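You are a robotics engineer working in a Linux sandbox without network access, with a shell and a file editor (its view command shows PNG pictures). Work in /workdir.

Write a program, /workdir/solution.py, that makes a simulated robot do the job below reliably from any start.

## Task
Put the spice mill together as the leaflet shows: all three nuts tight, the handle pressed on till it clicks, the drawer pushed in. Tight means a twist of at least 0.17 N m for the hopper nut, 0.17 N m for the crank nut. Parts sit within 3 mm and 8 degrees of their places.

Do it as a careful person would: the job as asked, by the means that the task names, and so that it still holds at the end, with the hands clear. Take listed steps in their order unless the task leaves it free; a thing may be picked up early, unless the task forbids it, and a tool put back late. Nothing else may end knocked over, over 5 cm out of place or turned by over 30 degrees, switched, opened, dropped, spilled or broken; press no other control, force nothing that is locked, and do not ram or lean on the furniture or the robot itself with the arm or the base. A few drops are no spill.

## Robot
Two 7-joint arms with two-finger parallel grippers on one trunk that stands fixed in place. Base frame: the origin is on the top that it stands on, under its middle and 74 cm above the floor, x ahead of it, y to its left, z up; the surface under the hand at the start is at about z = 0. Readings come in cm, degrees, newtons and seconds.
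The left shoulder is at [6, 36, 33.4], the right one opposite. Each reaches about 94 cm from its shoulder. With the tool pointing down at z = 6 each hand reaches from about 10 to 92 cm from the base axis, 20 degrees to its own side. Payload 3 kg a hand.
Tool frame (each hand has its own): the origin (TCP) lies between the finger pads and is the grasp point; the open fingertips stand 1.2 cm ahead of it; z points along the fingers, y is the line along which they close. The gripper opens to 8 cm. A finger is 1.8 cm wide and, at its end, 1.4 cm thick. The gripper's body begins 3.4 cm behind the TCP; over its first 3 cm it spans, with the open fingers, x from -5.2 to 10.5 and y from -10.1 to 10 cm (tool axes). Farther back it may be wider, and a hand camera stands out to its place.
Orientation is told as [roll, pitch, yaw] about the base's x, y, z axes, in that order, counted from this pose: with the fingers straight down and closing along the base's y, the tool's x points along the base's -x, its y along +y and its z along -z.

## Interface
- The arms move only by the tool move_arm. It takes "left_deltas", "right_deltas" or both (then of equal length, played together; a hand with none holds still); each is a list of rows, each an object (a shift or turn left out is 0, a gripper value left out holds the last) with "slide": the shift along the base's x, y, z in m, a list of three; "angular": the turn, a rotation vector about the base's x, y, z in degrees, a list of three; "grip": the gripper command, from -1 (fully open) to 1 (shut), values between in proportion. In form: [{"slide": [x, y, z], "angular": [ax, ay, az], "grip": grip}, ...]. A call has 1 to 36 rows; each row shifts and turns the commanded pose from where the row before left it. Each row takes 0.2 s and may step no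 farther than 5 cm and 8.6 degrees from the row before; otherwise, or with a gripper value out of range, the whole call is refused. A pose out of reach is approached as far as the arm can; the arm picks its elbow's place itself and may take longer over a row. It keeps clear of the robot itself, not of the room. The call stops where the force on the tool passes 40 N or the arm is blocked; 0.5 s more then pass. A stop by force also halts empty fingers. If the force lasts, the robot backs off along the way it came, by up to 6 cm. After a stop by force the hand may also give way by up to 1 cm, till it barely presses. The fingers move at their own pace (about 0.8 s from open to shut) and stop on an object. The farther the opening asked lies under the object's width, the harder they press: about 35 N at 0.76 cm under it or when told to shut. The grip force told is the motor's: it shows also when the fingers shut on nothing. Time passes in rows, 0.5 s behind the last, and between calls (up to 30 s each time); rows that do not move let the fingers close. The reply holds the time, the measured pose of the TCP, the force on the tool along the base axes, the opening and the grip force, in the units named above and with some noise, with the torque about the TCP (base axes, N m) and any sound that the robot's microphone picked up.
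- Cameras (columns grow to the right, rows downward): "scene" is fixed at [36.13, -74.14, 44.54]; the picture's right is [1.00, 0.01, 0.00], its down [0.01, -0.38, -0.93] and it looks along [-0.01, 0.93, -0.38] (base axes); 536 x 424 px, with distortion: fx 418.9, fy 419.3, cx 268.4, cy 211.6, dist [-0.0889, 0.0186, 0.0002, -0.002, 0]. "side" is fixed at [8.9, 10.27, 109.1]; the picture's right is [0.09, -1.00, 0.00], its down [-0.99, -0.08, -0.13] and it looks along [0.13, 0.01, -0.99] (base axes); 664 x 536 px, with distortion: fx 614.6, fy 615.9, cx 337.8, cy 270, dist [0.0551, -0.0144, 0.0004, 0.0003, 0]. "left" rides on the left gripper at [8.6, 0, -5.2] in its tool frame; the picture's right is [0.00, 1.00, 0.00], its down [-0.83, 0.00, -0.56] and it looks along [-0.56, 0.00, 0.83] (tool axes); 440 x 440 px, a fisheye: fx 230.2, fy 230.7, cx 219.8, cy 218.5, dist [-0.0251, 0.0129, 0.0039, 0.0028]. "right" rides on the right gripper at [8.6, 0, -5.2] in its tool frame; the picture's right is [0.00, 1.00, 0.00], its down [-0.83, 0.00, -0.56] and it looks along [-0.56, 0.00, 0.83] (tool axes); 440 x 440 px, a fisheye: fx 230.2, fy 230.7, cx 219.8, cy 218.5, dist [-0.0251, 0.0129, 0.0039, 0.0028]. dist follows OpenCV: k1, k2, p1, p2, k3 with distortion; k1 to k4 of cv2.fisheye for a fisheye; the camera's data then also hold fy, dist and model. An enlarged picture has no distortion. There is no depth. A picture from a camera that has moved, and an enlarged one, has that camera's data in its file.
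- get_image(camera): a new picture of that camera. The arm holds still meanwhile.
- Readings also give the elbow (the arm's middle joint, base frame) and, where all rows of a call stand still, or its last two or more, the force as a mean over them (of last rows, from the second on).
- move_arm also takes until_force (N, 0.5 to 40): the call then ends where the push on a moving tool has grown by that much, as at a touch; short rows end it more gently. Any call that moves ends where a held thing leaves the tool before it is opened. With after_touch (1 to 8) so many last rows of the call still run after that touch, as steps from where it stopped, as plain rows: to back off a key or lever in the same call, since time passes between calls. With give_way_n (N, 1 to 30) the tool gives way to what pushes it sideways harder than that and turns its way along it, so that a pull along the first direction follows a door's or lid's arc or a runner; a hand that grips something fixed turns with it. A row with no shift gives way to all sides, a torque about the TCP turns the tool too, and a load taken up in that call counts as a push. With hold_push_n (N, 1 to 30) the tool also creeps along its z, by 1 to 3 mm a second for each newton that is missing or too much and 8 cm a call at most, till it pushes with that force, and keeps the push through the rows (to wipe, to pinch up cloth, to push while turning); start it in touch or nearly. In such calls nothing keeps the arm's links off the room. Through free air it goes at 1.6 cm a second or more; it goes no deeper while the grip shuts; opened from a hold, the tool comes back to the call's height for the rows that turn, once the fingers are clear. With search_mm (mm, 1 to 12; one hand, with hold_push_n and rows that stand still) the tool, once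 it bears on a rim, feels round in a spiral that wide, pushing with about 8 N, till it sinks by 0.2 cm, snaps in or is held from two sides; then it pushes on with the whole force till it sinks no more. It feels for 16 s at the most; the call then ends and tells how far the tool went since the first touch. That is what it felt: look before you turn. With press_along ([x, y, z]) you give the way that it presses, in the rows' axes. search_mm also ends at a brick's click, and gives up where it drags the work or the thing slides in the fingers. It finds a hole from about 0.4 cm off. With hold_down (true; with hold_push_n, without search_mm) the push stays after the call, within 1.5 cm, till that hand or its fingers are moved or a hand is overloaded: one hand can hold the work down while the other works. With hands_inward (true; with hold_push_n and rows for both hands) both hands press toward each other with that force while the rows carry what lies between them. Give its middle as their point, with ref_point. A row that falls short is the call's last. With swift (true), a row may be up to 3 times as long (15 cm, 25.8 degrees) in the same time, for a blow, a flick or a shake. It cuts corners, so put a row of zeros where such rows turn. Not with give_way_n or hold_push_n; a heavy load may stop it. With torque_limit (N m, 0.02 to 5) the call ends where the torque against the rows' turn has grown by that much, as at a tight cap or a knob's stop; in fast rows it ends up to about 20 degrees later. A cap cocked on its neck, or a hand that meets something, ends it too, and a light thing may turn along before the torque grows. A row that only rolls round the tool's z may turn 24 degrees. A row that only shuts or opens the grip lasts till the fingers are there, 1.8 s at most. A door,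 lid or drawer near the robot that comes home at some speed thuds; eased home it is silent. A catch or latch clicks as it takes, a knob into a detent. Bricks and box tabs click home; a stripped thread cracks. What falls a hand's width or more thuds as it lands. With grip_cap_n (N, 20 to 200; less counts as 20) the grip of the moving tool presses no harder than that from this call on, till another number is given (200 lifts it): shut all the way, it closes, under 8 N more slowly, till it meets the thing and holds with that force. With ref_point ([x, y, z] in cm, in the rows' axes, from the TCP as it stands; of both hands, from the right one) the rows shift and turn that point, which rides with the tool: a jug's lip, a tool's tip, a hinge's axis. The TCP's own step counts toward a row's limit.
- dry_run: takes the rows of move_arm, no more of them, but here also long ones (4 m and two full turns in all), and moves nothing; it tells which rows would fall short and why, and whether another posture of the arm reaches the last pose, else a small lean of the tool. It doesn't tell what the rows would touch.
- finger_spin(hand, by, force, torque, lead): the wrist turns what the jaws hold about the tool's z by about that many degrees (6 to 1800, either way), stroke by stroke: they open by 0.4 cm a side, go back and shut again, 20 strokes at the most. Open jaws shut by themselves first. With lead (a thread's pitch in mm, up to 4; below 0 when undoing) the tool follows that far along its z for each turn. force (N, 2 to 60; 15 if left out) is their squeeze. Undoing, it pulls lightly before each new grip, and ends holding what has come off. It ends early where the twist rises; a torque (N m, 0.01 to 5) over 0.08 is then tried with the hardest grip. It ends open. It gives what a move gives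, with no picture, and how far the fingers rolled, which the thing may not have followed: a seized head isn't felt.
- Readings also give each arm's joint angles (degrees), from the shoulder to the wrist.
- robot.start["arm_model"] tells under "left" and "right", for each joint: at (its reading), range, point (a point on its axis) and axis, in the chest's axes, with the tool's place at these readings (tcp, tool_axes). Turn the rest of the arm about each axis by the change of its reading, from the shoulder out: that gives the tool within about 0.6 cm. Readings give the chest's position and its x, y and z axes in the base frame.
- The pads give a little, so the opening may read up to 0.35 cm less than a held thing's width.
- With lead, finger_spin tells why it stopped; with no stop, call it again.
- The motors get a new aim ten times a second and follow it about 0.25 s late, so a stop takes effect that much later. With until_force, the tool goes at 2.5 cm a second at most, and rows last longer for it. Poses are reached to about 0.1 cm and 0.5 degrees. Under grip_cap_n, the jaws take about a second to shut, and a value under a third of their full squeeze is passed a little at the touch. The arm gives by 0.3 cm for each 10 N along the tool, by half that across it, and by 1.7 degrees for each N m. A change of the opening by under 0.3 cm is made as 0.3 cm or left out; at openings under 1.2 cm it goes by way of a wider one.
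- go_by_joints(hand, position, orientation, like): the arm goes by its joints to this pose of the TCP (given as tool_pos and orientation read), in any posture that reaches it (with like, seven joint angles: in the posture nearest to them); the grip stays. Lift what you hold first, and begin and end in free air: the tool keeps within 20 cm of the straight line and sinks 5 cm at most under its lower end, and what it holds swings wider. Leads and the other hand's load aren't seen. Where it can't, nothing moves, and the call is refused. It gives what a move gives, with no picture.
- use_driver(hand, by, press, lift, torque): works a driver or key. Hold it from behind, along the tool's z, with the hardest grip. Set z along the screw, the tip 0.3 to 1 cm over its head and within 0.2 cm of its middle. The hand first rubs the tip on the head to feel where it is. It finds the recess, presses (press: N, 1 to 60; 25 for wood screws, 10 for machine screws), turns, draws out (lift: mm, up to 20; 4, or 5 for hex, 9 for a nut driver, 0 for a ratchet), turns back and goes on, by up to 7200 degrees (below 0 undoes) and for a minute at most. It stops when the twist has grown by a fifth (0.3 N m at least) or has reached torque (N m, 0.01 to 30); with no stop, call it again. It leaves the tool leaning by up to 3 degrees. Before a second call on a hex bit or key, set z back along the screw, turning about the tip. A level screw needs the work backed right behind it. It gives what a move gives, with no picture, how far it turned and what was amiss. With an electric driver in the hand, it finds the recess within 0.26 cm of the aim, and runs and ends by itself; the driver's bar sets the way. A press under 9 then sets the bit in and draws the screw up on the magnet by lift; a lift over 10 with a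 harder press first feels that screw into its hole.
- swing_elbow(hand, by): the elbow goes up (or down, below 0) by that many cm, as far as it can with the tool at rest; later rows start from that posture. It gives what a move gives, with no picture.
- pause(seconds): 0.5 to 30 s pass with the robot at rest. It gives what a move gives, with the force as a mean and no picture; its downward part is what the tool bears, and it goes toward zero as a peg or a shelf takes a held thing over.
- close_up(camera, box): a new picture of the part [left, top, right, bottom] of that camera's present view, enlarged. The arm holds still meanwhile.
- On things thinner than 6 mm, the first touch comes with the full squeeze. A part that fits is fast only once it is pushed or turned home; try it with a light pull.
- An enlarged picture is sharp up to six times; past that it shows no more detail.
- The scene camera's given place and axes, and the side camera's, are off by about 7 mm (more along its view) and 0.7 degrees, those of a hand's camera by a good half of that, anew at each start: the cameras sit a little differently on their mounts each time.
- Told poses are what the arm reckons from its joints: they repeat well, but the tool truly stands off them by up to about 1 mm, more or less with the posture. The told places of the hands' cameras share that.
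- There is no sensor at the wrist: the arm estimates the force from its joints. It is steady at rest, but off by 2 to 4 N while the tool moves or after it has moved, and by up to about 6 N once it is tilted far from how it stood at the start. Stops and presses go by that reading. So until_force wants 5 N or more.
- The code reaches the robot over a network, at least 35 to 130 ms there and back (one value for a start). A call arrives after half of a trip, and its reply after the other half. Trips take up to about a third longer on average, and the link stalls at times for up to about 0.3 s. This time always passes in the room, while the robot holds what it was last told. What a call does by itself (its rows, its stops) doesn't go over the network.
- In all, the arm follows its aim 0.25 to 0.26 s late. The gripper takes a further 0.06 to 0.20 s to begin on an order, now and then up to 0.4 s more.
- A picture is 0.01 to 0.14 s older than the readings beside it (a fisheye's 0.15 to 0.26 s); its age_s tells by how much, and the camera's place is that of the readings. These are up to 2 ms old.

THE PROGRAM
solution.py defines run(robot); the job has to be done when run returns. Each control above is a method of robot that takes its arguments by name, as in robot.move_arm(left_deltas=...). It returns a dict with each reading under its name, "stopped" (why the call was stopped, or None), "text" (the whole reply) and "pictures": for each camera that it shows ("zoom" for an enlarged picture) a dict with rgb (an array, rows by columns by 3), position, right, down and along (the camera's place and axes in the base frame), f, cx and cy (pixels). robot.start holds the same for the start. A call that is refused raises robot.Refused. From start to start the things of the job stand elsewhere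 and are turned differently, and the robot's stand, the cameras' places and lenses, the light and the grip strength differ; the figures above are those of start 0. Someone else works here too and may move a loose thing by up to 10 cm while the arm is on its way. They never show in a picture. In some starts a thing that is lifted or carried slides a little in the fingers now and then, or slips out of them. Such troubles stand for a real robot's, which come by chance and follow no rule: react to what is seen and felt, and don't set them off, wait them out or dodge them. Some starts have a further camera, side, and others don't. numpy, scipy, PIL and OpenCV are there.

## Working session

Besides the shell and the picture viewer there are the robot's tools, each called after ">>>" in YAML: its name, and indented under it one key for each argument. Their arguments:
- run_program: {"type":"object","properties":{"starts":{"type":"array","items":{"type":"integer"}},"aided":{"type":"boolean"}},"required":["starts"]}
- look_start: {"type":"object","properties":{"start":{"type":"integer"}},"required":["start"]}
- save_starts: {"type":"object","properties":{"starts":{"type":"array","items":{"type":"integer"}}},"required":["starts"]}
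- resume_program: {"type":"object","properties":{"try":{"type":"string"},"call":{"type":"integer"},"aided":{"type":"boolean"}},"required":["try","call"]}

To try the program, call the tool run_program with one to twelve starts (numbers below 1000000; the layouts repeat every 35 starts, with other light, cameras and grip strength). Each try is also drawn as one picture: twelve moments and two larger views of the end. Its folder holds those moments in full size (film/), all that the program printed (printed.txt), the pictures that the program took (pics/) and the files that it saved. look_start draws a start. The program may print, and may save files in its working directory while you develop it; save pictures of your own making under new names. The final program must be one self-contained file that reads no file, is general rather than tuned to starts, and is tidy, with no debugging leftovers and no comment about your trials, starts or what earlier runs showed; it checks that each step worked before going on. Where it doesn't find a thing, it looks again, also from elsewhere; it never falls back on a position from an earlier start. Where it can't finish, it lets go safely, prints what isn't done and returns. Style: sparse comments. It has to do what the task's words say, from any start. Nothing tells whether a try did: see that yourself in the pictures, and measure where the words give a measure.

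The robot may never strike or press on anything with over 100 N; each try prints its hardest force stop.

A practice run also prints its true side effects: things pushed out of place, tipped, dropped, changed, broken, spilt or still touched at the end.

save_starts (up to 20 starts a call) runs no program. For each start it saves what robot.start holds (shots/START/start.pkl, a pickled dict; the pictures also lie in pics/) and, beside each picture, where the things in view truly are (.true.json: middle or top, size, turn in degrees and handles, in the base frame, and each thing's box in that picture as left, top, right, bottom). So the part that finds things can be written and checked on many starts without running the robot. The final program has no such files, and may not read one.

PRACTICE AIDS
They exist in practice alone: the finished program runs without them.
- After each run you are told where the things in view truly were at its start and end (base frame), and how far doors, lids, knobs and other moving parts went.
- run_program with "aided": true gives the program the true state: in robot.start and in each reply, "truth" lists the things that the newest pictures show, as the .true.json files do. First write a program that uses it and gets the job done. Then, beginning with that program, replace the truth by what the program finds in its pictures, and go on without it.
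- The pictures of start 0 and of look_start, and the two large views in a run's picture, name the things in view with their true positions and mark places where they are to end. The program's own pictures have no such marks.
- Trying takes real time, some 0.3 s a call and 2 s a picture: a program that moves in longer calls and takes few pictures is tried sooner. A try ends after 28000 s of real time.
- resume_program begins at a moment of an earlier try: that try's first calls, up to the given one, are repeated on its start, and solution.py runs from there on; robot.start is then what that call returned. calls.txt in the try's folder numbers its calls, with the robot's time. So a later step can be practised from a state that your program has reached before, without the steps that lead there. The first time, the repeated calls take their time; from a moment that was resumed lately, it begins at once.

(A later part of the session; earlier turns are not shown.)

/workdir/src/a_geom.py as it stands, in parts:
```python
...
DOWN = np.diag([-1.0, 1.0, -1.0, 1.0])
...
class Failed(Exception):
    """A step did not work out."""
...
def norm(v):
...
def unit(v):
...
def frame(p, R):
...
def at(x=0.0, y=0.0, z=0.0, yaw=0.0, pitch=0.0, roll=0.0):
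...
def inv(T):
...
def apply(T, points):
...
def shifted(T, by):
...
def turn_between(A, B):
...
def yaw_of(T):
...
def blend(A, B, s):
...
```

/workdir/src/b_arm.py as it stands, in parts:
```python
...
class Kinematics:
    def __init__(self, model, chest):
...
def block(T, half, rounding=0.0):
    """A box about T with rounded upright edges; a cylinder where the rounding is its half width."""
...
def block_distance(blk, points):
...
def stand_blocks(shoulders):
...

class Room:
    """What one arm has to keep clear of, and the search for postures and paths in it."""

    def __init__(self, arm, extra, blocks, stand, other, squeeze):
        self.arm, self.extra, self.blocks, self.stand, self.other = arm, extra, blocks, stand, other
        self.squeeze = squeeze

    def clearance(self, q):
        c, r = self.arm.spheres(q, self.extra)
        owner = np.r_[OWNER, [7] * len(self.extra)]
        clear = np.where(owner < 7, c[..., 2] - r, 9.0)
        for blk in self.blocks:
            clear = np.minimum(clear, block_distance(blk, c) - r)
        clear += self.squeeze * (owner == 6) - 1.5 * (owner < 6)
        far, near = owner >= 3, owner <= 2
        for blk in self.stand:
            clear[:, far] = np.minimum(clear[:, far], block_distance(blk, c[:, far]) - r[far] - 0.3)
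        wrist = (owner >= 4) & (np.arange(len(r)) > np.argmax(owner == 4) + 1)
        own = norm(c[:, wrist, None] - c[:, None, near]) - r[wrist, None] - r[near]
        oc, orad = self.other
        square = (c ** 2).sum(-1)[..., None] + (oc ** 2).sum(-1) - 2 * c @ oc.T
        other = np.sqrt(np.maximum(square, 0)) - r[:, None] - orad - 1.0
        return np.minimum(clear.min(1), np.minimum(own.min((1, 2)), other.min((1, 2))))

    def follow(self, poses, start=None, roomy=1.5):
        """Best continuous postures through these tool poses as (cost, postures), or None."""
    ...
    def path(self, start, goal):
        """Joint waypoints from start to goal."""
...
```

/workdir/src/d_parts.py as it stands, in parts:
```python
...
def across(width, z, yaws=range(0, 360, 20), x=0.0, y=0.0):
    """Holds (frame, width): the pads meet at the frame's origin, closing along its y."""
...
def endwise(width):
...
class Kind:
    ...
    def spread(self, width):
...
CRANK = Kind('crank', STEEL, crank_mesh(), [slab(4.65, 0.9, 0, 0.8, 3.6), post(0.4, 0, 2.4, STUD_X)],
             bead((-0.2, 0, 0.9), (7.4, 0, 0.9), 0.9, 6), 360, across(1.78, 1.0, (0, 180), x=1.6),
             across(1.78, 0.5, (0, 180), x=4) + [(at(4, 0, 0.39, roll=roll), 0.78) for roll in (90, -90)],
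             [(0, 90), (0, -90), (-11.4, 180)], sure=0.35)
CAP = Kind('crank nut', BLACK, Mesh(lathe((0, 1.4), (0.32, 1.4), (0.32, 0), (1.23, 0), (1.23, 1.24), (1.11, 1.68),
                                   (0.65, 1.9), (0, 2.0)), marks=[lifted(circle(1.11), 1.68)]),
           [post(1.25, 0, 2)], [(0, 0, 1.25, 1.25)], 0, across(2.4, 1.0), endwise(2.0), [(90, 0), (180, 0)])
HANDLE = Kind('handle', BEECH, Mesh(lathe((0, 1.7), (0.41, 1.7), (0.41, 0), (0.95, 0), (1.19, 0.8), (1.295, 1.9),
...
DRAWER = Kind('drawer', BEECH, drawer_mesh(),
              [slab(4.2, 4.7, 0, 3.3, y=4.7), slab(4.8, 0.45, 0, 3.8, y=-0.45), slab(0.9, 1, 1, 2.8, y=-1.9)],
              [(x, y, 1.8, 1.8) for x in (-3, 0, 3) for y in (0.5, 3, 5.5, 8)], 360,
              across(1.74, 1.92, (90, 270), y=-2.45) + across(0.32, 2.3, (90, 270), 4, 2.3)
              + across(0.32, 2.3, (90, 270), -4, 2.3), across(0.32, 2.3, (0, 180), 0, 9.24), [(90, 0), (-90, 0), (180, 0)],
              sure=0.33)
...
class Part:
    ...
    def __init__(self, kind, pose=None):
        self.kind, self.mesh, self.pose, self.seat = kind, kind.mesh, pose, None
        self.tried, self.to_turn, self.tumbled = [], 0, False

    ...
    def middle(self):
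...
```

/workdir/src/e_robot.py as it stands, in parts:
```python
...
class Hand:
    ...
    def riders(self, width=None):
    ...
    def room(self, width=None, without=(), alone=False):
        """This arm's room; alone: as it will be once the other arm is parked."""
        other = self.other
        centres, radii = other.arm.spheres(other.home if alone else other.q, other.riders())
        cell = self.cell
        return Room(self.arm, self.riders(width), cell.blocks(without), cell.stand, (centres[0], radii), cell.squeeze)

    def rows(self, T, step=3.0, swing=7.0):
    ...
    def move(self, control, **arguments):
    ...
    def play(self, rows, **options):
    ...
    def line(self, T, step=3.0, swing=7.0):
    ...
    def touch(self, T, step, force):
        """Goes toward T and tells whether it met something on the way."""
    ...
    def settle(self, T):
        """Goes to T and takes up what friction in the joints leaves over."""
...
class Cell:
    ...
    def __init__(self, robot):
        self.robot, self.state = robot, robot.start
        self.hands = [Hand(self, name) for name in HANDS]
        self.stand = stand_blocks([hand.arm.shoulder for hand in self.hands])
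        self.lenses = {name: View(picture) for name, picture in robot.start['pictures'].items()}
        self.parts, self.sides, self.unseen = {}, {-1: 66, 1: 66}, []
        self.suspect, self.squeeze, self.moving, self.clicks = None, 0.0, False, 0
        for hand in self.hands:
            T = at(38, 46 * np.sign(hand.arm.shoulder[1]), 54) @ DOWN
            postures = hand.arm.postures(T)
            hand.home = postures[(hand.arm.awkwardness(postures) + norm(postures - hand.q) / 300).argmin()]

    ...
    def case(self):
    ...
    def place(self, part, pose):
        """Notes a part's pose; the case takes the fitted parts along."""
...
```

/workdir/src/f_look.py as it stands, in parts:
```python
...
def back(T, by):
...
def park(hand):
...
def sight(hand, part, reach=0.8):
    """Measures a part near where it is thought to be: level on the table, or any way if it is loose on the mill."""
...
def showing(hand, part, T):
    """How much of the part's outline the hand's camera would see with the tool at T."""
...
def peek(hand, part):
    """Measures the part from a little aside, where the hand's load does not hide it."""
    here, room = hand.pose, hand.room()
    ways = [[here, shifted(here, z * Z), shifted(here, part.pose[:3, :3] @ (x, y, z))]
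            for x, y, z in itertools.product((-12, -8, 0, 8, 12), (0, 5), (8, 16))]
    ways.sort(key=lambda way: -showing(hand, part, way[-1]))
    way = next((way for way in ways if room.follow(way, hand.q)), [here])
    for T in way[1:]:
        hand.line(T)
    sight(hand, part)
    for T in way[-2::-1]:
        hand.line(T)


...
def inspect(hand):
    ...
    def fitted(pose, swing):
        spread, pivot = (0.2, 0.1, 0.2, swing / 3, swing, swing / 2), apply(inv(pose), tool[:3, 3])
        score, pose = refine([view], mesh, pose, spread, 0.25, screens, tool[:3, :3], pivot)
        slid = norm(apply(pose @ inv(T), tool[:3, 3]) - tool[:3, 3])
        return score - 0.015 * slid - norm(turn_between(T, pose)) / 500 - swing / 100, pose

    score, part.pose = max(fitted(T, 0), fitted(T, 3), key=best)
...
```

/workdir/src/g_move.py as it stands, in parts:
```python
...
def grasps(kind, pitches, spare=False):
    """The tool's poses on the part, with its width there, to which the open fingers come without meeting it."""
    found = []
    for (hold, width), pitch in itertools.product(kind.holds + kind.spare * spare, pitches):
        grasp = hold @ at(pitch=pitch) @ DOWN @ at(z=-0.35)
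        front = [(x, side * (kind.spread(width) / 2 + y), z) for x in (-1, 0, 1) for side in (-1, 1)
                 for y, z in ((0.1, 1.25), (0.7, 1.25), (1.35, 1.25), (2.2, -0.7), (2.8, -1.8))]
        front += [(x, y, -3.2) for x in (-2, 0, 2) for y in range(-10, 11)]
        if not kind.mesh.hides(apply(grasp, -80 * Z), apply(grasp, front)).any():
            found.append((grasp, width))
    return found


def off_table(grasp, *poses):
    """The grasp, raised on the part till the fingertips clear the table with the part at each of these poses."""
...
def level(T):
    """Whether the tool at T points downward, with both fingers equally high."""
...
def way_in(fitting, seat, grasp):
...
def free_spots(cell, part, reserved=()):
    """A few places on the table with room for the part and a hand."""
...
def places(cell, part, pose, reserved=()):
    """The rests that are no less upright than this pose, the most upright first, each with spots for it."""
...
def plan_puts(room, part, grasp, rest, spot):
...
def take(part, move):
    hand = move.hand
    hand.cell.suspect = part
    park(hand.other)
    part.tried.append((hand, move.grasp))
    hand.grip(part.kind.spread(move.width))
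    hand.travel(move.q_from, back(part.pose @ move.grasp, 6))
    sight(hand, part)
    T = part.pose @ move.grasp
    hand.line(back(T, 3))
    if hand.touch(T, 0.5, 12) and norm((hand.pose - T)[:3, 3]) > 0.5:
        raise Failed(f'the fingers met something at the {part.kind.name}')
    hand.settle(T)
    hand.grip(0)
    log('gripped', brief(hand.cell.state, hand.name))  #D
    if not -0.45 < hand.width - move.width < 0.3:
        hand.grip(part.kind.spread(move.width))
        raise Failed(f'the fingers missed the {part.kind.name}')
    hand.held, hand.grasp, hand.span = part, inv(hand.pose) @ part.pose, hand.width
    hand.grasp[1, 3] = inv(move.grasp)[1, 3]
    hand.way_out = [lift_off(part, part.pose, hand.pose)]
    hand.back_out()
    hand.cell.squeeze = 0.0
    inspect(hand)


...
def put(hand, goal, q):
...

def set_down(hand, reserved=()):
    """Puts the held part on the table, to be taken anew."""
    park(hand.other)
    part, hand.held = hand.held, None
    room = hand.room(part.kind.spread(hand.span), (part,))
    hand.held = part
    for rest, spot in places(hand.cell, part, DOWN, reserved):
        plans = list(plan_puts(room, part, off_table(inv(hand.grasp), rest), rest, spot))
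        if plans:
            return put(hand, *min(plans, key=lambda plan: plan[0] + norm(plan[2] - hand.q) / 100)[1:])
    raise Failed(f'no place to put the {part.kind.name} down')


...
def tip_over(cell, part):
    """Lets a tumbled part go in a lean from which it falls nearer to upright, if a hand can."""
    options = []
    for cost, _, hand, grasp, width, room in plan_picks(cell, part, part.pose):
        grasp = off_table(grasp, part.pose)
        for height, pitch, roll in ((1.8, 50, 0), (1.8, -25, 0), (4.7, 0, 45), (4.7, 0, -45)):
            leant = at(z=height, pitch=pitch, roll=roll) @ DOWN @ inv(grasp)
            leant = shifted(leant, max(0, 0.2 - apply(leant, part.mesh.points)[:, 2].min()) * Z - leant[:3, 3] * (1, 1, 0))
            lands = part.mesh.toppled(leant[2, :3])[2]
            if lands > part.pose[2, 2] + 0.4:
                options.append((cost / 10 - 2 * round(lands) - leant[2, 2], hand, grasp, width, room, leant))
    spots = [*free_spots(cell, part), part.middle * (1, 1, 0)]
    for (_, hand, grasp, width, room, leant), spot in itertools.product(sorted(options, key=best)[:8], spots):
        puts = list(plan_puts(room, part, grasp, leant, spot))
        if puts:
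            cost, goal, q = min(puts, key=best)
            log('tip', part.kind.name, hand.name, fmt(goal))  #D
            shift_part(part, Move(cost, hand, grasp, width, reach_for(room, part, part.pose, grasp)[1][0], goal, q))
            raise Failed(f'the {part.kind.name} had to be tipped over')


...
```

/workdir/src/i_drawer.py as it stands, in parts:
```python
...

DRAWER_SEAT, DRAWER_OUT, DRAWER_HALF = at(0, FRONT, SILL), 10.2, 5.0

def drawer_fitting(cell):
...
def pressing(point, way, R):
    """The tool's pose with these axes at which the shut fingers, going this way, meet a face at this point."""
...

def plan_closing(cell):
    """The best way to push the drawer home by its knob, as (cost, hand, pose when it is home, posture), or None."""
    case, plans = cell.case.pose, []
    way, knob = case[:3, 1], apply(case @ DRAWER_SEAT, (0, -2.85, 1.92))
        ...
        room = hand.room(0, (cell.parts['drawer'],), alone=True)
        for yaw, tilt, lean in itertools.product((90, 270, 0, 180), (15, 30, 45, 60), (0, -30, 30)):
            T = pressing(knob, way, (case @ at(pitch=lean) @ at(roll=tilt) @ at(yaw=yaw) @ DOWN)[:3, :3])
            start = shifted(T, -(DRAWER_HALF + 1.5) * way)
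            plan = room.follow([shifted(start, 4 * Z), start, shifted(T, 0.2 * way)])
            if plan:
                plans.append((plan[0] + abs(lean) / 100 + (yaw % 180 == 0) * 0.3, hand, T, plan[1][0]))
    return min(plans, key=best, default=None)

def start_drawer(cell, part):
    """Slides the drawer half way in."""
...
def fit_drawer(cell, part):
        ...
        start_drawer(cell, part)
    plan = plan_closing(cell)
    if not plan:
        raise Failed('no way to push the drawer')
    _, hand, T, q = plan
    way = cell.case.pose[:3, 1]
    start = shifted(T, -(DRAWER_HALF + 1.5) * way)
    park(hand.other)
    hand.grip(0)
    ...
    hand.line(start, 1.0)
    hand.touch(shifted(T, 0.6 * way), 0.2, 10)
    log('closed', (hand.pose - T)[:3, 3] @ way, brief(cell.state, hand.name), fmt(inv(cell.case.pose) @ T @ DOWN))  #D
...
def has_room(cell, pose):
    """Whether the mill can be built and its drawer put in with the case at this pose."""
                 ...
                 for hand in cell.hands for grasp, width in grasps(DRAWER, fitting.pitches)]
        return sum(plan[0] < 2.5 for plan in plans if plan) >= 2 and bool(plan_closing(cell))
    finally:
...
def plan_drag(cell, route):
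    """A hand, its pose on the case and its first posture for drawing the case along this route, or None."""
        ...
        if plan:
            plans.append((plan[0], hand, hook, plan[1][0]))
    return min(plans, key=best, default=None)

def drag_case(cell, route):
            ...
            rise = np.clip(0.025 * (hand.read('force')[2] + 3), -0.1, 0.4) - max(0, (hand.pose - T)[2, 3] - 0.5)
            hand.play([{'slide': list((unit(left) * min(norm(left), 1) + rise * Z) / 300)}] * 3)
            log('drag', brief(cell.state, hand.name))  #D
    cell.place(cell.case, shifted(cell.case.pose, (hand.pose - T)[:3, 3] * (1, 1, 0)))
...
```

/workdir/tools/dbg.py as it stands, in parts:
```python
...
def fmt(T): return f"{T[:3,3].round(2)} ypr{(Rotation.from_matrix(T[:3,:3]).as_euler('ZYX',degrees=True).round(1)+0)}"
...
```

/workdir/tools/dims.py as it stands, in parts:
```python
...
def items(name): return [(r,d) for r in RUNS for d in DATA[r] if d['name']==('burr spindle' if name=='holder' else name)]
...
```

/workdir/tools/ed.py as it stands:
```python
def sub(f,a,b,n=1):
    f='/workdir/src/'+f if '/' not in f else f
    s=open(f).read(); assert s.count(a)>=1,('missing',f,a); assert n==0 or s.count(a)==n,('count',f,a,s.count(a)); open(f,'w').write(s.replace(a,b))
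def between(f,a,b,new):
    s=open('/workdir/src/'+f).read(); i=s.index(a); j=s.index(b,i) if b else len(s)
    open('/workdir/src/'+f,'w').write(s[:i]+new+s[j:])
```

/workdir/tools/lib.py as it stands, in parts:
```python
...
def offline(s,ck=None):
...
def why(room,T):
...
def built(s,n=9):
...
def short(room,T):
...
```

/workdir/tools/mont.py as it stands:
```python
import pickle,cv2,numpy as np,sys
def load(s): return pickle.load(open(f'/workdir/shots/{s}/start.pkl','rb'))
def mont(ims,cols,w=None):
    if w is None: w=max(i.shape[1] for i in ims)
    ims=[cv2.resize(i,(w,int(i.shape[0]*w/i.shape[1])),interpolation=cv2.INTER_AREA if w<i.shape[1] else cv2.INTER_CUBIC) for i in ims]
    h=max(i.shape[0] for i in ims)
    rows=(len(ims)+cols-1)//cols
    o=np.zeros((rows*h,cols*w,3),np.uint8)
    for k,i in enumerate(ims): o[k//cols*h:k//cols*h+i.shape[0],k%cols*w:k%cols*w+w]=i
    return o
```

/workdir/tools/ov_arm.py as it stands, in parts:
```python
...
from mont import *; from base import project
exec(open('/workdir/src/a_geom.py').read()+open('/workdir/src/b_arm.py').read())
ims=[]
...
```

```bash
cd /workdir; python3 - <<'E'
import sys; sys.path.insert(0,'tools')
from ed import *
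sub('b_arm.py',"""class Room:
""","""def margin_blocks(shoulders):
    \"\"\"Where the robot itself lets no link go, though fingers may.\"\"\"
    pole = block(at(-12.8, 0, 48, pitch=-19.5), (4.5, 4.5, 40), 4.5)
    return [pole] + [block(at(x - 2, y, 9), (11.9, 9.8, 9), 7) for x, y, _ in shoulders]


class Room:
""")
sub('b_arm.py',"""    def __init__(self, arm, extra, blocks, stand, other, squeeze):
        self.arm, self.extra, self.blocks, self.stand, self.other = arm, extra, blocks, stand, other
        self.squeeze = squeeze
""","""    def __init__(self, arm, extra, blocks, other, cell):
        self.arm, self.extra, self.blocks, self.other = arm, extra, blocks, other
        self.stand, self.margins, self.squeeze = cell.stand, cell.margins, cell.squeeze
""")
sub('b_arm.py',"""        clear = np.where(owner < 7, c[..., 2] - r, 9.0)
        for blk in self.blocks:
            clear = np.minimum(clear, block_distance(blk, c) - r)
        clear += self.squeeze * (owner == 6) - 1.5 * (owner < 6)
        far, near = owner >= 3, owner <= 2
        for blk in self.stand:
            clear[:, far] = np.minimum(clear[:, far], block_distance(blk, c[:, far]) - r[far] - 0.3)
""","""        clear = np.min([block_distance(blk, c) for blk in self.blocks], 0) + self.squeeze * (owner == 6)
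        clear = np.minimum(clear, c[..., 2] + 9 * (owner == 7)) - r - 1.5 * (owner < 6)
        far, near = owner >= 3, owner <= 2
        for blocks, some in ((self.stand, far), (self.margins, far & (owner < 7))):
            away = np.min([block_distance(blk, c[:, some]) for blk in blocks], 0)
            clear[:, some] = np.minimum(clear[:, some], away - r[some] - 0.3)
""")
sub('e_robot.py',"""        cell = self.cell
        return Room(self.arm, self.riders(width), cell.blocks(without), cell.stand, (centres[0], radii), cell.squeeze)
""","""        return Room(self.arm, self.riders(width), self.cell.blocks(without), (centres[0], radii), self.cell)
""")
sub('e_robot.py',"""        self.stand = stand_blocks([hand.arm.shoulder for hand in self.hands])
""","""        shoulders = [hand.arm.shoulder for hand in self.hands]
        self.stand, self.margins = stand_blocks(shoulders), margin_blocks(shoulders)
""")
# holds
sub('d_parts.py',"across(2.4, 1.0), endwise(2.0), [(90, 0), (180, 0)])","across(2.4, 1.0), across(2.35, 2.2) + endwise(2.0),\n           [(90, 0), (180, 0)])")
sub('d_parts.py',"""             across(1.78, 0.5, (0, 180), x=4) + [(at(4, 0, 0.39, roll=roll), 0.78) for roll in (90, -90)],
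""","""             [(at(x, 0, 0.5, yaw), 1.78) for x in (0.2, 4, 6) for yaw in (0, 180)]
             + [(at(4, 0, 0.39, roll=roll), 0.78) for roll in (90, -90)],
""")
# barred grasps
sub('g_move.py',"""    hand.line(back(T, 3))
    if hand.touch(T, 0.5, 12) and norm((hand.pose - T)[:3, 3]) > 0.5:
        raise Failed(f'the fingers met something at the {part.kind.name}')
    hand.settle(T)
""","""    hand.touch(T, 0.5, 12)
    if norm((hand.pose - T)[:3, 3]) > 0.5:
        part.tried += 4 * part.tried[-1:]
        raise Failed(f'the fingers do not get to the {part.kind.name}')
    hand.settle(T)
""")
sub('g_move.py',"""    T = part.pose @ move.grasp
    hand.touch(T, 0.5, 12)""","""    T = part.pose @ move.grasp
    hand.play(hand.rows(back(T, 3)))
    hand.touch(T, 0.5, 12)""")
# set down
sub('g_move.py',"""def set_down(hand, reserved=()):
    \"\"\"Puts the held part on the table, to be taken anew.\"\"\"
    park(hand.other)
    part, hand.held = hand.held, None
    room = hand.room(part.kind.spread(hand.span), (part,))
    hand.held = part
    for rest, spot in places(hand.cell, part, DOWN, reserved):
        plans = list(plan_puts(room, part, off_table(inv(hand.grasp), rest), rest, spot))
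        if plans:
            return put(hand, *min(plans, key=lambda plan: plan[0] + norm(plan[2] - hand.q) / 100)[1:])
    raise Failed(f'no place to put the {part.kind.name} down')
""","""def hanging(part, grasp, height=1.8, pitch=0, roll=0):
    \"\"\"The part's pose over the origin with the tool leaning so, at this height or as low as the part lets it.\"\"\"
    pose = at(z=height, pitch=pitch, roll=roll) @ DOWN @ inv(grasp)
    lowest = apply(pose, part.mesh.points)[:, 2].min()
    return shifted(pose, max(0, 0.2 - lowest) * Z - apply(pose, part.kind.middle) * (1, 1, 0))


def set_down(hand, reserved=()):
    \"\"\"Puts the held part on the table, to be taken anew; where it has no rest, as it hangs.\"\"\"
    park(hand.other)
    part, hand.held = hand.held, None
    room, grasp = hand.room(part.kind.spread(hand.span), (part,)), inv(hand.grasp)
    hand.held = part
    anyhow = [(hanging(part, grasp), spot) for spot in free_spots(hand.cell, part, reserved)]
    for rest, spot in (*places(hand.cell, part, DOWN, reserved), *anyhow):
        plans = list(plan_puts(room, part, off_table(grasp, rest), rest, spot))
        if plans:
            put(hand, *min(plans, key=lambda plan: plan[0] + norm(plan[2] - hand.q) / 100)[1:])
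            if any(rest is pose for pose, _ in anyhow):
                raise Failed(f'the {part.kind.name} had to be put down as it hung')
            return
    raise Failed(f'no place to put the {part.kind.name} down')
""")
sub('g_move.py',"""        for height, pitch, roll in ((1.8, 50, 0), (1.8, -25, 0), (4.7, 0, 45), (4.7, 0, -45)):
            leant = at(z=height, pitch=pitch, roll=roll) @ DOWN @ inv(grasp)
            leant = shifted(leant, max(0, 0.2 - apply(leant, part.mesh.points)[:, 2].min()) * Z - leant[:3, 3] * (1, 1, 0))
""","""        for lean in ((1.8, 50, 0), (1.8, -25, 0), (5, 0, 45), (5, 0, -45)):
            leant = hanging(part, grasp, *lean)
""")
# inspect, peek
sub('f_look.py',"""        return score - 0.015 * slid - norm(turn_between(T, pose)) / 500 - swing / 100, pose
""","""        risen = max(0, apply(pose - T, part.kind.middle)[2] - 0.4)
        return score - 0.015 * slid - 0.1 * risen - norm(turn_between(T, pose)) / 500 - swing / 100, pose
""")
sub('f_look.py',"""    \"\"\"Measures the part from a little aside, where the hand's load does not hide it.\"\"\"""","""    \"\"\"Measures the part from a little aside, if there is a place where the hand's load does not hide it.\"\"\"""")
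sub('f_look.py',"""    ways.sort(key=lambda way: -showing(hand, part, way[-1]))
    way = next((way for way in ways if room.follow(way, hand.q)), [here])
    for T in way[1:]:
        hand.line(T)
    sight(hand, part)
    for T in way[-2::-1]:
        hand.line(T)
""","""    views = sorted(((showing(hand, part, way[-1]), way) for way in ways), key=best, reverse=True)
    way = next((way for share, way in views if share > 0.1 and room.follow(way, hand.q)), None)
    if way:
        for T in way[1:]:
            hand.line(T, 2.0)
        sight(hand, part)
        for T in way[-2::-1]:
            hand.line(T, 2.0)
""")
# closing the drawer
sub('i_drawer.py',"""        for yaw, tilt, lean in itertools.product((90, 270, 0, 180), (15, 30, 45, 60), (0, -30, 30)):
            T = pressing(knob, way, (case @ at(pitch=lean) @ at(roll=tilt) @ at(yaw=yaw) @ DOWN)[:3, :3])
""","""        for yaw, tilt, swing in itertools.product((90, 270), (15, 23, 31, 45, 58), (0, -20, 20, -35, 35)):
            T = pressing(knob, way, (case @ at(yaw=swing, roll=tilt) @ at(yaw=yaw) @ DOWN)[:3, :3])
""")
sub('i_drawer.py',"plans.append((plan[0] + abs(lean) / 100 + (yaw % 180 == 0) * 0.3, hand, T, plan[1][0]))","plans.append((plan[0] + abs(swing) / 100, hand, T, plan[1][0]))")
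# drag
sub('i_drawer.py',"""            plans.append((plan[0], hand, hook, plan[1][0]))
""","""            sideways = max(abs(unit((B - A)[:3, 3]) @ A[:3, 0]) for A, B in zip(poses, poses[1:]))
            plans.append((plan[0] + 3 * sideways ** 2, hand, hook, plan[1][0]))
""")
sub('i_drawer.py',"""            hand.play([{'slide': list((unit(left) * min(norm(left), 1) + rise * Z) / 300)}] * 3)
""","""            hand.play(hand.rows(frame(hand.pose[:3, 3] + unit(left) * min(norm(left), 1) + rise * Z, T[:3, :3]), 0.4))
""")
E
grep -n "Room(" src/*.py tools/*.py | head; cat tools/all.sh; cat > tools/t_a.py <<'E'
from lib import *
for s in range(35):
    c=built(s); c.parts={k:p for k,p in c.parts.items() if p.seat is not None or k in('case','drawer','holder','leaflet')}
    p=plan_closing(c); hr=has_room(c,c.case.pose)
    print(s,c.case.pose[:2,3].round(),round(yaw_of(c.case.pose)),hr,p and (round(p[0],2),p[1].name,fmt(inv(c.case.pose)@p[2]@DOWN)))
E
cd tools; OMP_NUM_THREADS=1 python3 t_a.py
```

```text
src/e_robot.py:51:        return Room(self.arm, self.riders(width), self.cell.blocks(without), (centres[0], radii), self.cell)
#!/bin/bash
# usage: all.sh flags starts...
f=$1; shift; a=(); b=(); i=0; for s in "$@"; do if (( i++ % 2 )); then b+=($s); else a+=($s); fi; done
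cd /workdir/tools; export OMP_NUM_THREADS=1
python3 fake.py $f "${a[@]}" > /tmp/f0.txt 2>&1 & python3 fake.py $f "${b[@]}" > /tmp/f1.txt 2>&1; wait; sort -n /tmp/f0.txt /tmp/f1.txt | tr -d "'" | cut -c1-330
0 [34. 11.] -88 True (np.float64(2.67), 'right', '[ 0.05 -9.79  3.5 ] ypr[110. -15.   0.]')
1 [23.  8.] -50 False None
2 [39. 19.] 117 False None
3 [19.  3.] 75 False (np.float64(0.09), 'left', '[ 0.   -9.75  3.34] ypr[-90.  45.   0.]')
4 [36.  0.] -88 False None
5 [40.  5.] -42 True (np.float64(0.46), 'left', '[-0.   -9.75  3.34] ypr[-90.  45.   0.]')
6 [35. -3.] -90 True (np.float64(5.39), 'right', '[ 0.05 -9.79  3.5 ] ypr[110. -15.   0.]')
7 [ 35. -13.] -90 True (np.float64(1.66), 'left', '[ 0.15 -9.94  3.34] ypr[-70.  45.   0.]')
8 [34.  8.] -82 False (np.float64(4.58), 'right', '[-0.05 -9.79  3.5 ] ypr[ 70. -15.   0.]')
9 [39.  4.] -91 True (np.float64(2.16), 'right', '[-0.11 -9.89  3.43] ypr[-110.   31.    0.]')
10 [40. -2.] 6 True (np.float64(0.62), 'left', '[-0.15 -9.94  3.34] ypr[-110.   45.    0.]')
11 [27. -1.] -65 False None
12 [40. -2.] 66 False None
13 [28.  8.] 93 True (np.float64(1.3), 'left', '[ 0.   -9.58  3.5 ] ypr[ 90. -15.   0.]')
14 [35.  0.] -83 True (np.float64(4.49), 'right', '[ 0.05 -9.79  3.5 ] ypr[110. -15.   0.]')
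15 [42.  4.] 93 False None
16 [ 21. -10.] 91 False (np.float64(0.14), 'right', '[ 0.   -9.75  3.34] ypr[-90.  45.   0.]')
17 [39.  8.] 127 False None
18 [39. -3.] -96 True (np.float64(2.2), 'right', '[-0.11 -9.89  3.43] ypr[-110.   31.    0.]')
19 [40.  7.] -77 True (np.float64(2.14), 'left', '[ 0.11 -9.89  3.43] ypr[-70.  31.   0.]')
20 [39. -9.] -143 True (np.float64(0.51), 'right', '[ 0.   -9.75  3.34] ypr[-90.  45.   0.]')
21 [35. -8.] 1 True (np.float64(0.73), 'right', '[ 0.15 -9.94  3.34] ypr[-70.  45.   0.]')
22 [36.  1.] -96 True (np.float64(4.36), 'left', '[-0.05 -9.79  3.5 ] ypr[ 70. -15.   0.]')
23 [ 40. -14.] -84 True (np.float64(1.02), 'left', '[ 0.   -9.75  3.34] ypr[-90.  45.   0.]')
24 [38.  7.] 99 False None
25 [39. 10.] 103 False None
26 [36. 18.] -90 True (np.float64(2.19), 'right', '[-0.   -9.58  3.5 ] ypr[ 90. -15.   0.]')
27 [35. -3.] -86 False (np.float64(4.61), 'right', '[ 0.05 -9.79  3.5 ] ypr[110. -15.   0.]')
28 [38. -0.] -151 False (np.float64(0.41), 'right', '[ 0.   -9.75  3.34] ypr[-90.  45.   0.]')
29 [17. 18.] -120 False None
30 [19. 15.] 166 False (np.float64(3.67), 'left', '[ -0.24 -10.02   3.34] ypr[-125.   45.    0.]')
31 [ 35. -13.] -90 True (np.float64(1.71), 'left', '[ 0.15 -9.94  3.34] ypr[-70.  45.   0.]')
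32 [39. -5.] 15 True (np.float64(0.48), 'right', '[ 0.   -9.64  3.47] ypr[ 90. -23.   0.]')
33 [38. -3.] -85 True (np.float64(2.08), 'left', '[ 0.11 -9.89  3.43] ypr[-70.  31.   0.]')
34 [40.  1.] 161 False (np.float64(0.76), 'left', '[-0.08 -9.85  3.47] ypr[ 70. -23.   0.]')
```

View /workdir/runs/043_start3/film.png

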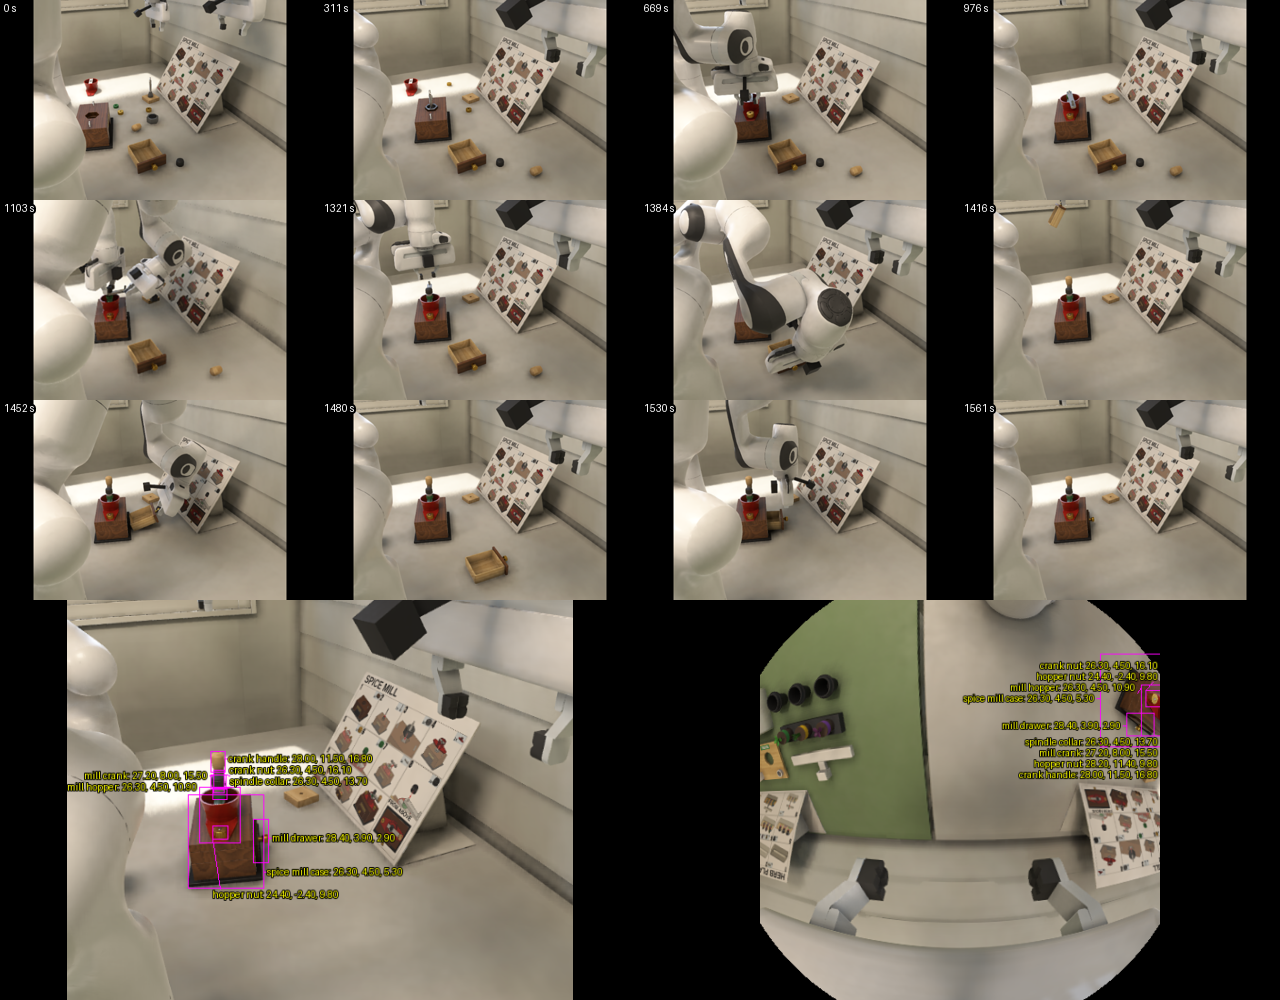

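```bash
cd /workdir; python3 - <<'E'
import sys; sys.path.insert(0,'tools')
from ed import *
sub('d_parts.py',"across(1.74, 1.92, (90, 270), y=-2.45)","across(1.74, 1.35, (90, 270), y=-2.05)")
sub('g_move.py',"""for x in (-1, 0, 1) for side in (-1, 1)
                 for y, z in ((0.1, 1.25), (0.7, 1.25), (1.35, 1.25), (2.2, -0.7), (2.8, -1.8))]""","""for x in (-0.9, 0, 0.9) for side in (-1, 1)
                 for y, z in ((0.1, 1.2), (0.7, 1.2), (1.35, 1.2), (2.2, -0.7), (2.8, -1.8))]""")
between('i_drawer.py',"def plan_closing(cell):","def start_drawer",'''def plan_closings(cell):
    """Ways to push the drawer home by its knob, as (cost, hand, first pose, last pose, posture).

    Before the robot's stand there may be room only if the fingers start steep and flatten out.
    """
    case = cell.case.pose
    way, knob = case[:3, 1], apply(case @ DRAWER_SEAT, (0, -2.85, 1.92))
    tilts = [(270, 45, 45), (270, 25, 45), (270, 12, 43), (270, 58, 58), (90, 15, 15), (90, 23, 23), (90, 31, 31)]
    rooms = [(hand, hand.room(0, (cell.parts['drawer'],), alone=True)) for hand in cell.hands]
    for swing, (yaw, *both), (hand, room) in itertools.product((0, -15, 15, -30, 30), tilts, rooms):
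        start, T = (pressing(knob - out * way, way, (case @ at(yaw=swing, roll=tilt) @ at(yaw=yaw) @ DOWN)[:3, :3])
                    for out, tilt in zip((DRAWER_HALF + 1.2, 0), both))
        plan = room.follow([shifted(start, 4 * Z), start, shifted(T, 0.2 * way)])
        if plan:
            yield plan[0] + (abs(swing) + np.ptp(both)) / 100, hand, start, T, plan[1][0]


''')
sub('i_drawer.py',"""    plan = plan_closing(cell)
    if not plan:
        raise Failed('no way to push the drawer')
    _, hand, T, q = plan
    way = cell.case.pose[:3, 1]
    start = shifted(T, -(DRAWER_HALF + 1.5) * way)
""","""    plans = sorted(plan_closings(cell), key=best)
    if not plans:
        raise Failed('no way to push the drawer')
    _, hand, start, T, q = plans[min(part.pushes // 2, len(plans) - 1)]
    way = cell.case.pose[:3, 1]
    part.pushes += 1
""")
sub('d_parts.py',"self.tried, self.to_turn, self.tumbled = [], 0, False","self.tried, self.to_turn, self.pushes, self.tumbled = [], 0, 0, False")
sub('i_drawer.py',"hand.touch(shifted(T, 0.6 * way), 0.2, 10)","hand.touch(blend(start, T, 1.08), 0.2, 11)")
sub('i_drawer.py',"10.2, 5.0","10.2, 5.6")
sub('i_drawer.py',"and bool(plan_closing(cell))","and any(plan[0] < 2.5 for plan in plan_closings(cell))")
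E
cat > tools/t_a.py <<'E'
from lib import *
print([(fmt(g@DOWN),w) for g,w in grasps(DRAWER,(-30,-15,0,15,30,45)) if w>1])
for s in (0,4,6,7,8,9,13,14,18,19,22,26,27,28,31,33,34):
    c=built(s); c.parts={k:p for k,p in c.parts.items() if p.seat is not None or k in('case','drawer','holder','leaflet')}
    p=min(plan_closings(c),key=best,default=None); hr=has_room(c,c.case.pose)
    f=drawer_fitting(c)
    pl=[(h.room(DRAWER.spread(w),(c.parts['drawer'],),alone=True).follow(way_in(f,DRAWER_SEAT,g)),w,g) for h in c.hands for g,w in grasps(DRAWER,f.pitches)]
    pl=sorted((round(float(x[0][0]),1),x[1],*Rotation.from_matrix((x[2]@DOWN)[:3,:3]).as_euler('ZYX',degrees=True)[:2].round().astype(int).tolist()) for x in pl if x[0])
    print(s,c.case.pose[:2,3].round(),round(yaw_of(c.case.pose)),hr,p and (round(float(p[0]),2),p[1].name,fmt(inv(c.case.pose)@p[2]@DOWN)[-20:]),pl[:4])
E
cd tools; OMP_NUM_THREADS=1 python3 t_a.py
```

```text
[('[-0.   -2.22  1.65] ypr[ 90. -30.   0.]', 1.74), ('[-0.   -2.14  1.69] ypr[ 90. -15.   0.]', 1.74), ('[ 0.   -2.05  1.7 ] ypr[90.  0.  0.]', 1.74), ('[ 0.   -2.05  1.7 ] ypr[-90.   0.   0.]', 1.74), ('[-0.   -2.14  1.69] ypr[-90.  15.   0.]', 1.74), ('[-0.   -2.22  1.65] ypr[-90.  30.   0.]', 1.74)]
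0 [34. 11.] -88 True (1.21, 'right', 'r[-105.   12.    0.]') [(0.3, 1.74, 90, 0), (0.9, 1.74, -90, 15), (1.9, 0.32, -90, 30), (2.1, 0.32, -90, 30)]
4 [36.  0.] -88 True (1.21, 'left', ' ypr[-75.  12.   0.]') [(1.1, 1.74, -90, 15), (1.2, 1.74, -90, 15), (2.6, 0.32, -90, 30), (2.9, 0.32, -90, 30)]
6 [35. -3.] -90 True (1.2, 'left', ' ypr[-75.  12.   0.]') [(1.5, 1.74, -90, 15), (1.7, 0.32, -90, 30), (2.8, 0.32, 90, -15), (2.9, 0.32, -90, 30)]
7 [ 35. -13.] -90 True (1.1, 'left', ' ypr[-75.  25.   0.]') [(0.3, 1.74, 90, 0), (0.9, 1.74, -90, 15), (1.5, 1.74, -90, 30), (1.5, 1.74, 90, -15)]
8 [34.  8.] -82 True (1.27, 'right', 'r[-105.   12.    0.]') [(1.4, 1.74, -90, 15), (1.9, 0.32, -90, 30), (2.4, 0.32, 90, -15), (2.4, 1.74, -90, 15)]
9 [39.  4.] -91 True (1.17, 'right', 'r[-105.   12.    0.]') [(0.2, 1.74, 90, 0), (0.2, 1.74, 90, 0), (0.9, 1.74, -90, 15), (1.7, 0.32, -90, 30)]
13 [28.  8.] 93 True (0.26, 'left', ' ypr[-90.  25.   0.]') [(0.0, 1.74, -90, 30), (0.1, 1.74, -90, 30), (0.2, 1.74, 90, 0), (0.4, 0.32, 90, -30)]
14 [35.  0.] -83 True (1.14, 'left', ' ypr[-75.  12.   0.]') [(1.5, 1.74, -90, 15), (1.6, 0.32, -90, 30), (3.0, 0.32, -90, 30), (3.2, 0.32, -90, 30)]
18 [39. -3.] -96 True (1.26, 'right', 'r[-120.   25.    0.]') [(0.2, 1.74, 90, 0), (0.2, 1.74, 90, 0), (1.0, 1.74, -90, 15), (1.0, 1.74, -90, 15)]
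19 [40.  7.] -77 True (1.22, 'left', ' ypr[-75.  12.   0.]') [(0.2, 1.74, 90, 0), (0.2, 1.74, 90, 0), (0.9, 1.74, -90, 15), (1.2, 1.74, -90, 15)]
22 [36.  1.] -96 True (1.26, 'right', 'r[-105.   12.    0.]') [(0.9, 1.74, -90, 15), (1.9, 0.32, -90, 30), (2.6, 1.74, -90, 15), (2.9, 0.32, 90, -15)]
26 [36. 18.] -90 True (1.16, 'right', ' ypr[-90.  12.   0.]') [(0.3, 1.74, 90, 0), (1.9, 0.32, -90, 30), (1.9, 1.74, -90, 15), (2.3, 0.32, 90, -15)]
27 [35. -3.] -86 True (1.17, 'left', ' ypr[-75.  12.   0.]') [(1.6, 1.74, -90, 15), (2.3, 0.32, -90, 30), (2.4, 1.74, -90, 15), (2.9, 0.32, 90, -15)]
28 [38. -0.] -151 False (0.43, 'right', ' ypr[-90.  45.   0.]') [(0.4, 1.74, -90, 30), (0.6, 1.74, -90, 15), (1.0, 1.74, 90, 0), (1.1, 0.32, -90, 30)]
31 [ 35. -13.] -90 True (1.1, 'left', ' ypr[-75.  25.   0.]') [(0.3, 1.74, 90, 0), (0.9, 1.74, -90, 15), (1.5, 1.74, -90, 30), (1.5, 1.74, 90, -15)]
33 [38. -3.] -85 True (1.23, 'left', ' ypr[-75.  25.   0.]') [(0.3, 1.74, 90, 0), (0.3, 1.74, 90, 0), (0.9, 1.74, -90, 15), (1.6, 0.32, -90, 30)]
34 [40.  1.] 161 False (0.79, 'left', ' ypr[ 75. -23.   0.]') [(1.0, 0.32, -90, 30), (1.4, 0.32, -90, 30), (1.4, 0.32, 90, -30), (1.7, 0.32, 90, -15)]
```

```bash
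cd /workdir; time tools/all.sh -x 2 11 16 23 18 6
```

```text
2 FAIL crank on the square: no way to take the crank ["room([[39,19],[27,19],[27,17]],[hoppernut])", shift:hopper nut, room([[39,19],[27,19],[27,17]],[]), shift:hopper, shift:hopper nut, squeeze, squeeze, squeeze]  57s 1807deg
6 ok [shift:hopper nut, shift:hopper nut, shift:crank, shift:drawer]  47s 3740deg
11 FAIL room round the case: there is no place with room for the mill []  21s 0deg
16 ok ["room([[21,-10],[27,-18]],[hoppernut])", shift:hopper nut, room([[21,-10],[27,-18]],[]), shift:hopper nut, shift:crank, shift:crank nut, shift:handle]  63s 3403deg
18 ok [shift:crank nut]  32s 3235deg
23 ok [shift:hopper, shift:hopper nut, shift:crank nut, shift:handle]  68s 2837deg
real	2m31.847s
user	4m33.800s
sys	0m2.796s
```

```bash
cd /workdir/tools; cat map.py | head -30; cat > t_a.py <<'E'
from lib import *
c=built(2,6); c.place(c.case,shifted(c.case.pose,(-12,-2,0))); p=c.parts['crank']; print(fmt(p.pose))
print({k:q.middle[:2].round().tolist() for k,q in c.parts.items() if q.seat is None})
for h in c.hands:
  for g,w in grasps(CRANK,range(0,360,10),True):
    if level(p.pose@g):
        T=p.pose@off_table(g,p.pose); r=short(h.room(CRANK.spread(w),(p,),alone=True),T)
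        if r[:2]=='ok' or (r[0]=='-' and float(r.split()[0])>-1.5): print(h.name,fmt(g@DOWN),r)
E
OMP_NUM_THREADS=1 python3 t_a.py | cut -c1-200 | head -40; python3 - <<'E'
import json
T=json.load(open('/workdir/truth_all.json'))
for s in ('2','11'): print(s,[(t['name'],t['centre'][:2],t['yaw']) for t in T[s]])
E
```

```text
import json,cv2,numpy as np,sys
sys.path.insert(0,'tools')
from mont import *
T=json.load(open('truth_all.json'))
col={'burr ring':(90,90,90),'burr spindle':(0,0,0),'crank handle':(80,160,230),'crank nut':(0,0,0),'hopper nut':(0,190,220),'mill crank':(180,130,90),'mill drawer':(60,130,190),'mill hopper':(0,0,220),'mill leaflet':(200,200,200),'spice mill case':(30,50,120),'spindle collar':(0,160,0),'spindle holder':(100,190,240)}
S=2.3
def px(p): return (int((72-p[1])*S),int((78-p[0])*S))
ims=[]
for s in range(35):
    im=np.full((int(86*S),int(144*S),3),255,np.uint8)
    for y in (36,-36): cv2.circle(im,px((6,y)),int(8*S),(120,120,120),-1); cv2.circle(im,px((6,y)),int(26*S),(220,220,220),1)
    cv2.circle(im,px((0,0)),int(5*S),(120,120,120),-1)
    for t in sorted(T[str(s)],key=lambda t:-t['size'][0]):
        a=np.radians(t['yaw']); ex=np.array([np.cos(a),np.sin(a)]); ey=np.array([-ex[1],ex[0]]); c=np.array(t['centre'][:2]); sx,sy=t['size'][:2]
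        cv2.fillPoly(im,[np.array([px(c+ex*i*sx/2+ey*j*sy/2) for i,j in((1,1),(1,-1),(-1,-1),(-1,1))])],col[t['name']])
        if t['name'] in('spice mill case','mill drawer'): cv2.line(im,px(c),px(c-ey*(sy/2+(12 if 'case' in t['name'] else 0))),(255,0,255),2)
    cv2.putText(im,str(s),(3,18),0,0.6,(0,0,255),2); cv2.rectangle(im,(0,0),im.shape[1::-1],(0,0,0),1)
    ims.append(im)
cv2.imwrite('v/map.png',mont(ims,6))
for n in col:
    d=[]
    for s in T:
        for t in T[s]:
            if t['name']==n:
                c=np.array(t['centre'][:2]); d.append((np.hypot(*(c-[6,36])),np.hypot(*(c-[6,-36]))))
    d=np.array(d); print(n,'near',np.sort(d.min(1))[:6].round(0),'max',d.min(1).max().round(),'L',d[:,0].min().round(),d[:,0].max().round(),'R',d[:,1].min().round(),d[:,1].max().round())
[ 19.96 -28.5    0.  ] ypr[-78.   0.   0.]
{'handle': [33.0, -15.0], 'crank nut': [34.0, 5.0], 'crank': [21.0, -32.0], 'drawer': [23.0, -4.0], 'leaflet': [60.0, 5.0], 'case': [27.0, 17.0], 'holder': [42.0, 38.0]}
2 [('burr ring', [44.4, 56.5], 96.0), ('burr spindle', [42.1, 38.2], -129.0), ('crank handle', [32.8, -15.2], -138.0), ('crank nut', [34.5, 4.6], 166.0), ('hopper nut', [7.5, -12.2], 105.0), ('hopper nut', [25.6, 12.1], 161.0), ('mill crank', [20.7, -32.0], -78.0), ('mill drawer', [23.3, -3.7], -96.0), ('mill hopper', [18.3, 45.0], 179.0), ('mill leaflet', [62.4, 5.0], -87.0), ('spice mill case', [39.3, 19.1], 117.0), ('spindle collar', [24.2, 55.7], -68.0), ('spindle holder', [42.1, 38.2], -129.0)]
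11 [('burr ring', [48.4, 38.7], 135.0), ('burr spindle', [42.1, 4.6], -112.0), ('crank handle', [26.5, -36.8], -161.0), ('crank nut', [34.0, -36.8], -74.0), ('hopper nut', [30.6, -23.9], 6.0), ('hopper nut', [20.0, -23.2], 82.0), ('mill crank', [44.5, -6.0], -72.0), ('mill drawer', [41.6, -23.2], 165.0), ('mill hopper', [22.0, 24.7], -165.0), ('mill leaflet', [60.2, -2.9], -91.0), ('spice mill case', [26.7, -1.1], -65.0), ('spindle collar', [34.5, 19.2], -85.0), ('spindle holder', [42.1, 4.6], -112.0)]
```

```bash
cd /workdir/tools; cat fake.py | head -70; cat > t_a.py <<'E'
from lib import *
c=offline(11); st=c.case.pose
for y in range(10,-26,-2):
    print(f'{y:4d}',''.join(' '+('#' if has_room(c,frame((x,y,0),st[:3,:3])) else '.') for x in range(26,46,2)))
for g in ((34,-10),(36,-12),(32,-16)):
    G=frame((*g,0),st[:3,:3]); print(g,plan_drag(c,[st,G]) is not None)
for h in c.hands:
    for yaw in range(30,360,60): print(h.name,yaw,why(h.room(1.3,(c.case,),alone=True),st@at(z=8.45,yaw=yaw)@DOWN))
E
OMP_NUM_THREADS=1 python3 t_a.py | cut -c1-200
```

```text
"""kinematic dry run of the whole job with perfect perception"""
from lib import *
import lib,time,traceback
G=lib.__dict__
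class Fake(Stub):
    def move_arm(s,**k):
        h=next(h for h in s.c.hands if h.name+'_deltas' in k); T=h.pose; q=h.q; st=s.c.state
        for r in k[h.name+'_deltas']:
            if 'grip' in r:
                w=(1-r['grip'])*4; st[h.name+'_width']=max(w,s.hold) if w<.01 else w
            if 'slide' in r or 'angular' in r:
                T=frame(T[:3,3]+100*np.array(r.get('slide',(0,0,0))),turn(r.get('angular',(0,0,0)))@T[:3,:3])
                o=h.arm.postures(T)
                if not len(o): s.notes.append('noIK'); continue
                q=o[norm(o-q).argmin()]
        setq(h,q); st['stopped']=None; st['text']='heard: snap' if 'hold_push_n' in k else ''; return st
    def go_by_joints(s,hand,like,**k):
        h=next(h for h in s.c.hands if h.name==hand); s.deg+=np.abs(h.q-like).max(); setq(h,np.array(like)); s.c.state['stopped']=None; s.c.state['text']=''; return s.c.state
def dry(s,verbose=False,steps=None):
    r=Fake(s); r.hold=0; r.deg=0; r.notes=[]; c=Cell(r); r.c=c; c.state=dict(c.state); c.parts=true_parts(TRUTH[str(s%35)])
    for h in c.hands: setq(h,h.home)
    DBG['save']=False; out=[]
    def lg(*a):
        if verbose and a[0] in('fit plan','shift','stop','pushes','closed','STEP'): print('  ',*a)
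        if a[0]=='shift': out.append('shift:'+a[1])
        if a[0]=='squeeze': out.append('squeeze')
        if a[0]=='aside': out.append('aside:'+a[1])
        if a[0]=='room': out.append(f'room{a[1:]}'.replace('.0','').replace(' ',''))
        if a[0]=='fit plan' and a[3]>4: out.append(f'{a[1]}~{a[3]}')
    take0=G.setdefault('take0',G['take'])
    def take(p,m):
        r.hold=m.width
        try: take0(p,m)
        finally: r.hold=0
    def mc(h):
        k=c.parts['crank']; k.seat=at(z=CRANK_FOOT,yaw=0 if DBG.get('tight') else yaw_of(k.seat)); c.place(c.case,c.case.pose); return 0
    def rd(h,*a): DBG['tight']=c.parts['crank nut'].seat is not None; return True
    DBG['tight']=False
    G.update(log=lg,take=take,sight=lambda *a:1,inspect=lambda h:1,offset_along=lambda *a:0,watch=lambda c:0,measure_square=lambda h:0,measure_crank=mc,run_down=rd,brief=lambda *a:'',dbg_call=lambda *a:0)
    t0=time.time()
    try:
        if 'prepare' in G: G['prepare'](c)
        for title,name,step in STEPS[:steps]:
            t=time.time(); lg('STEP',title); step(c,c.parts[name])
            if time.time()-t>25: out.append(f'slow:{name}:{time.time()-t:.0f}')
        clear_away(c); res='ok'
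    except Failed as e:
        res=f'FAIL {title}: {e}'
        if verbose: traceback.print_exc(limit=-4)
    print(s,res,out,set(r.notes) or '',f'{time.time()-t0:.0f}s {r.deg:.0f}deg',flush=True)
    return c
if __name__=='__main__':
    v='-v' in sys.argv
    for s in [int(a) for a in sys.argv[1:] if a.isdigit()]: dry(s,v,1 if '-1' in sys.argv else None)
  10  . . . # . . . . . .
   8  . . . . . . . . . .
   6  . . . . . . . . . .
   4  . . . . . . . . . .
   2  . . . # # # . . . .
   0  . . . # # # . . . .
  -2  . . . # # # . . . .
  -4  . . . # # # # . . .
  -6  . . # # # # # # # .
  -8  . . . # # # # # # #
 -10  . . . # # # # # # #
 -12  . . . . . # # # # #
 -14  . . . . . . . # # #
 -16  . . . . . . . # # #
 -18  . . . . . . . # # #
 -20  . . . . . . . # # #
 -22  . . . . . . . . . #
 -24  . . . . . . . . . #
(34, -10) True
(36, -12) True
(32, -16) True
left 30 ok8.2
left 90 ok8.0
left 150 ok7.1
left 210 ok8.2
left 270 ok6.1
left 330 ok7.1
right 30 ok8.2
right 90 ok8.0
right 150 ok7.1
right 210 ok8.2
right 270 ok6.1
right 330 ok7.1
```

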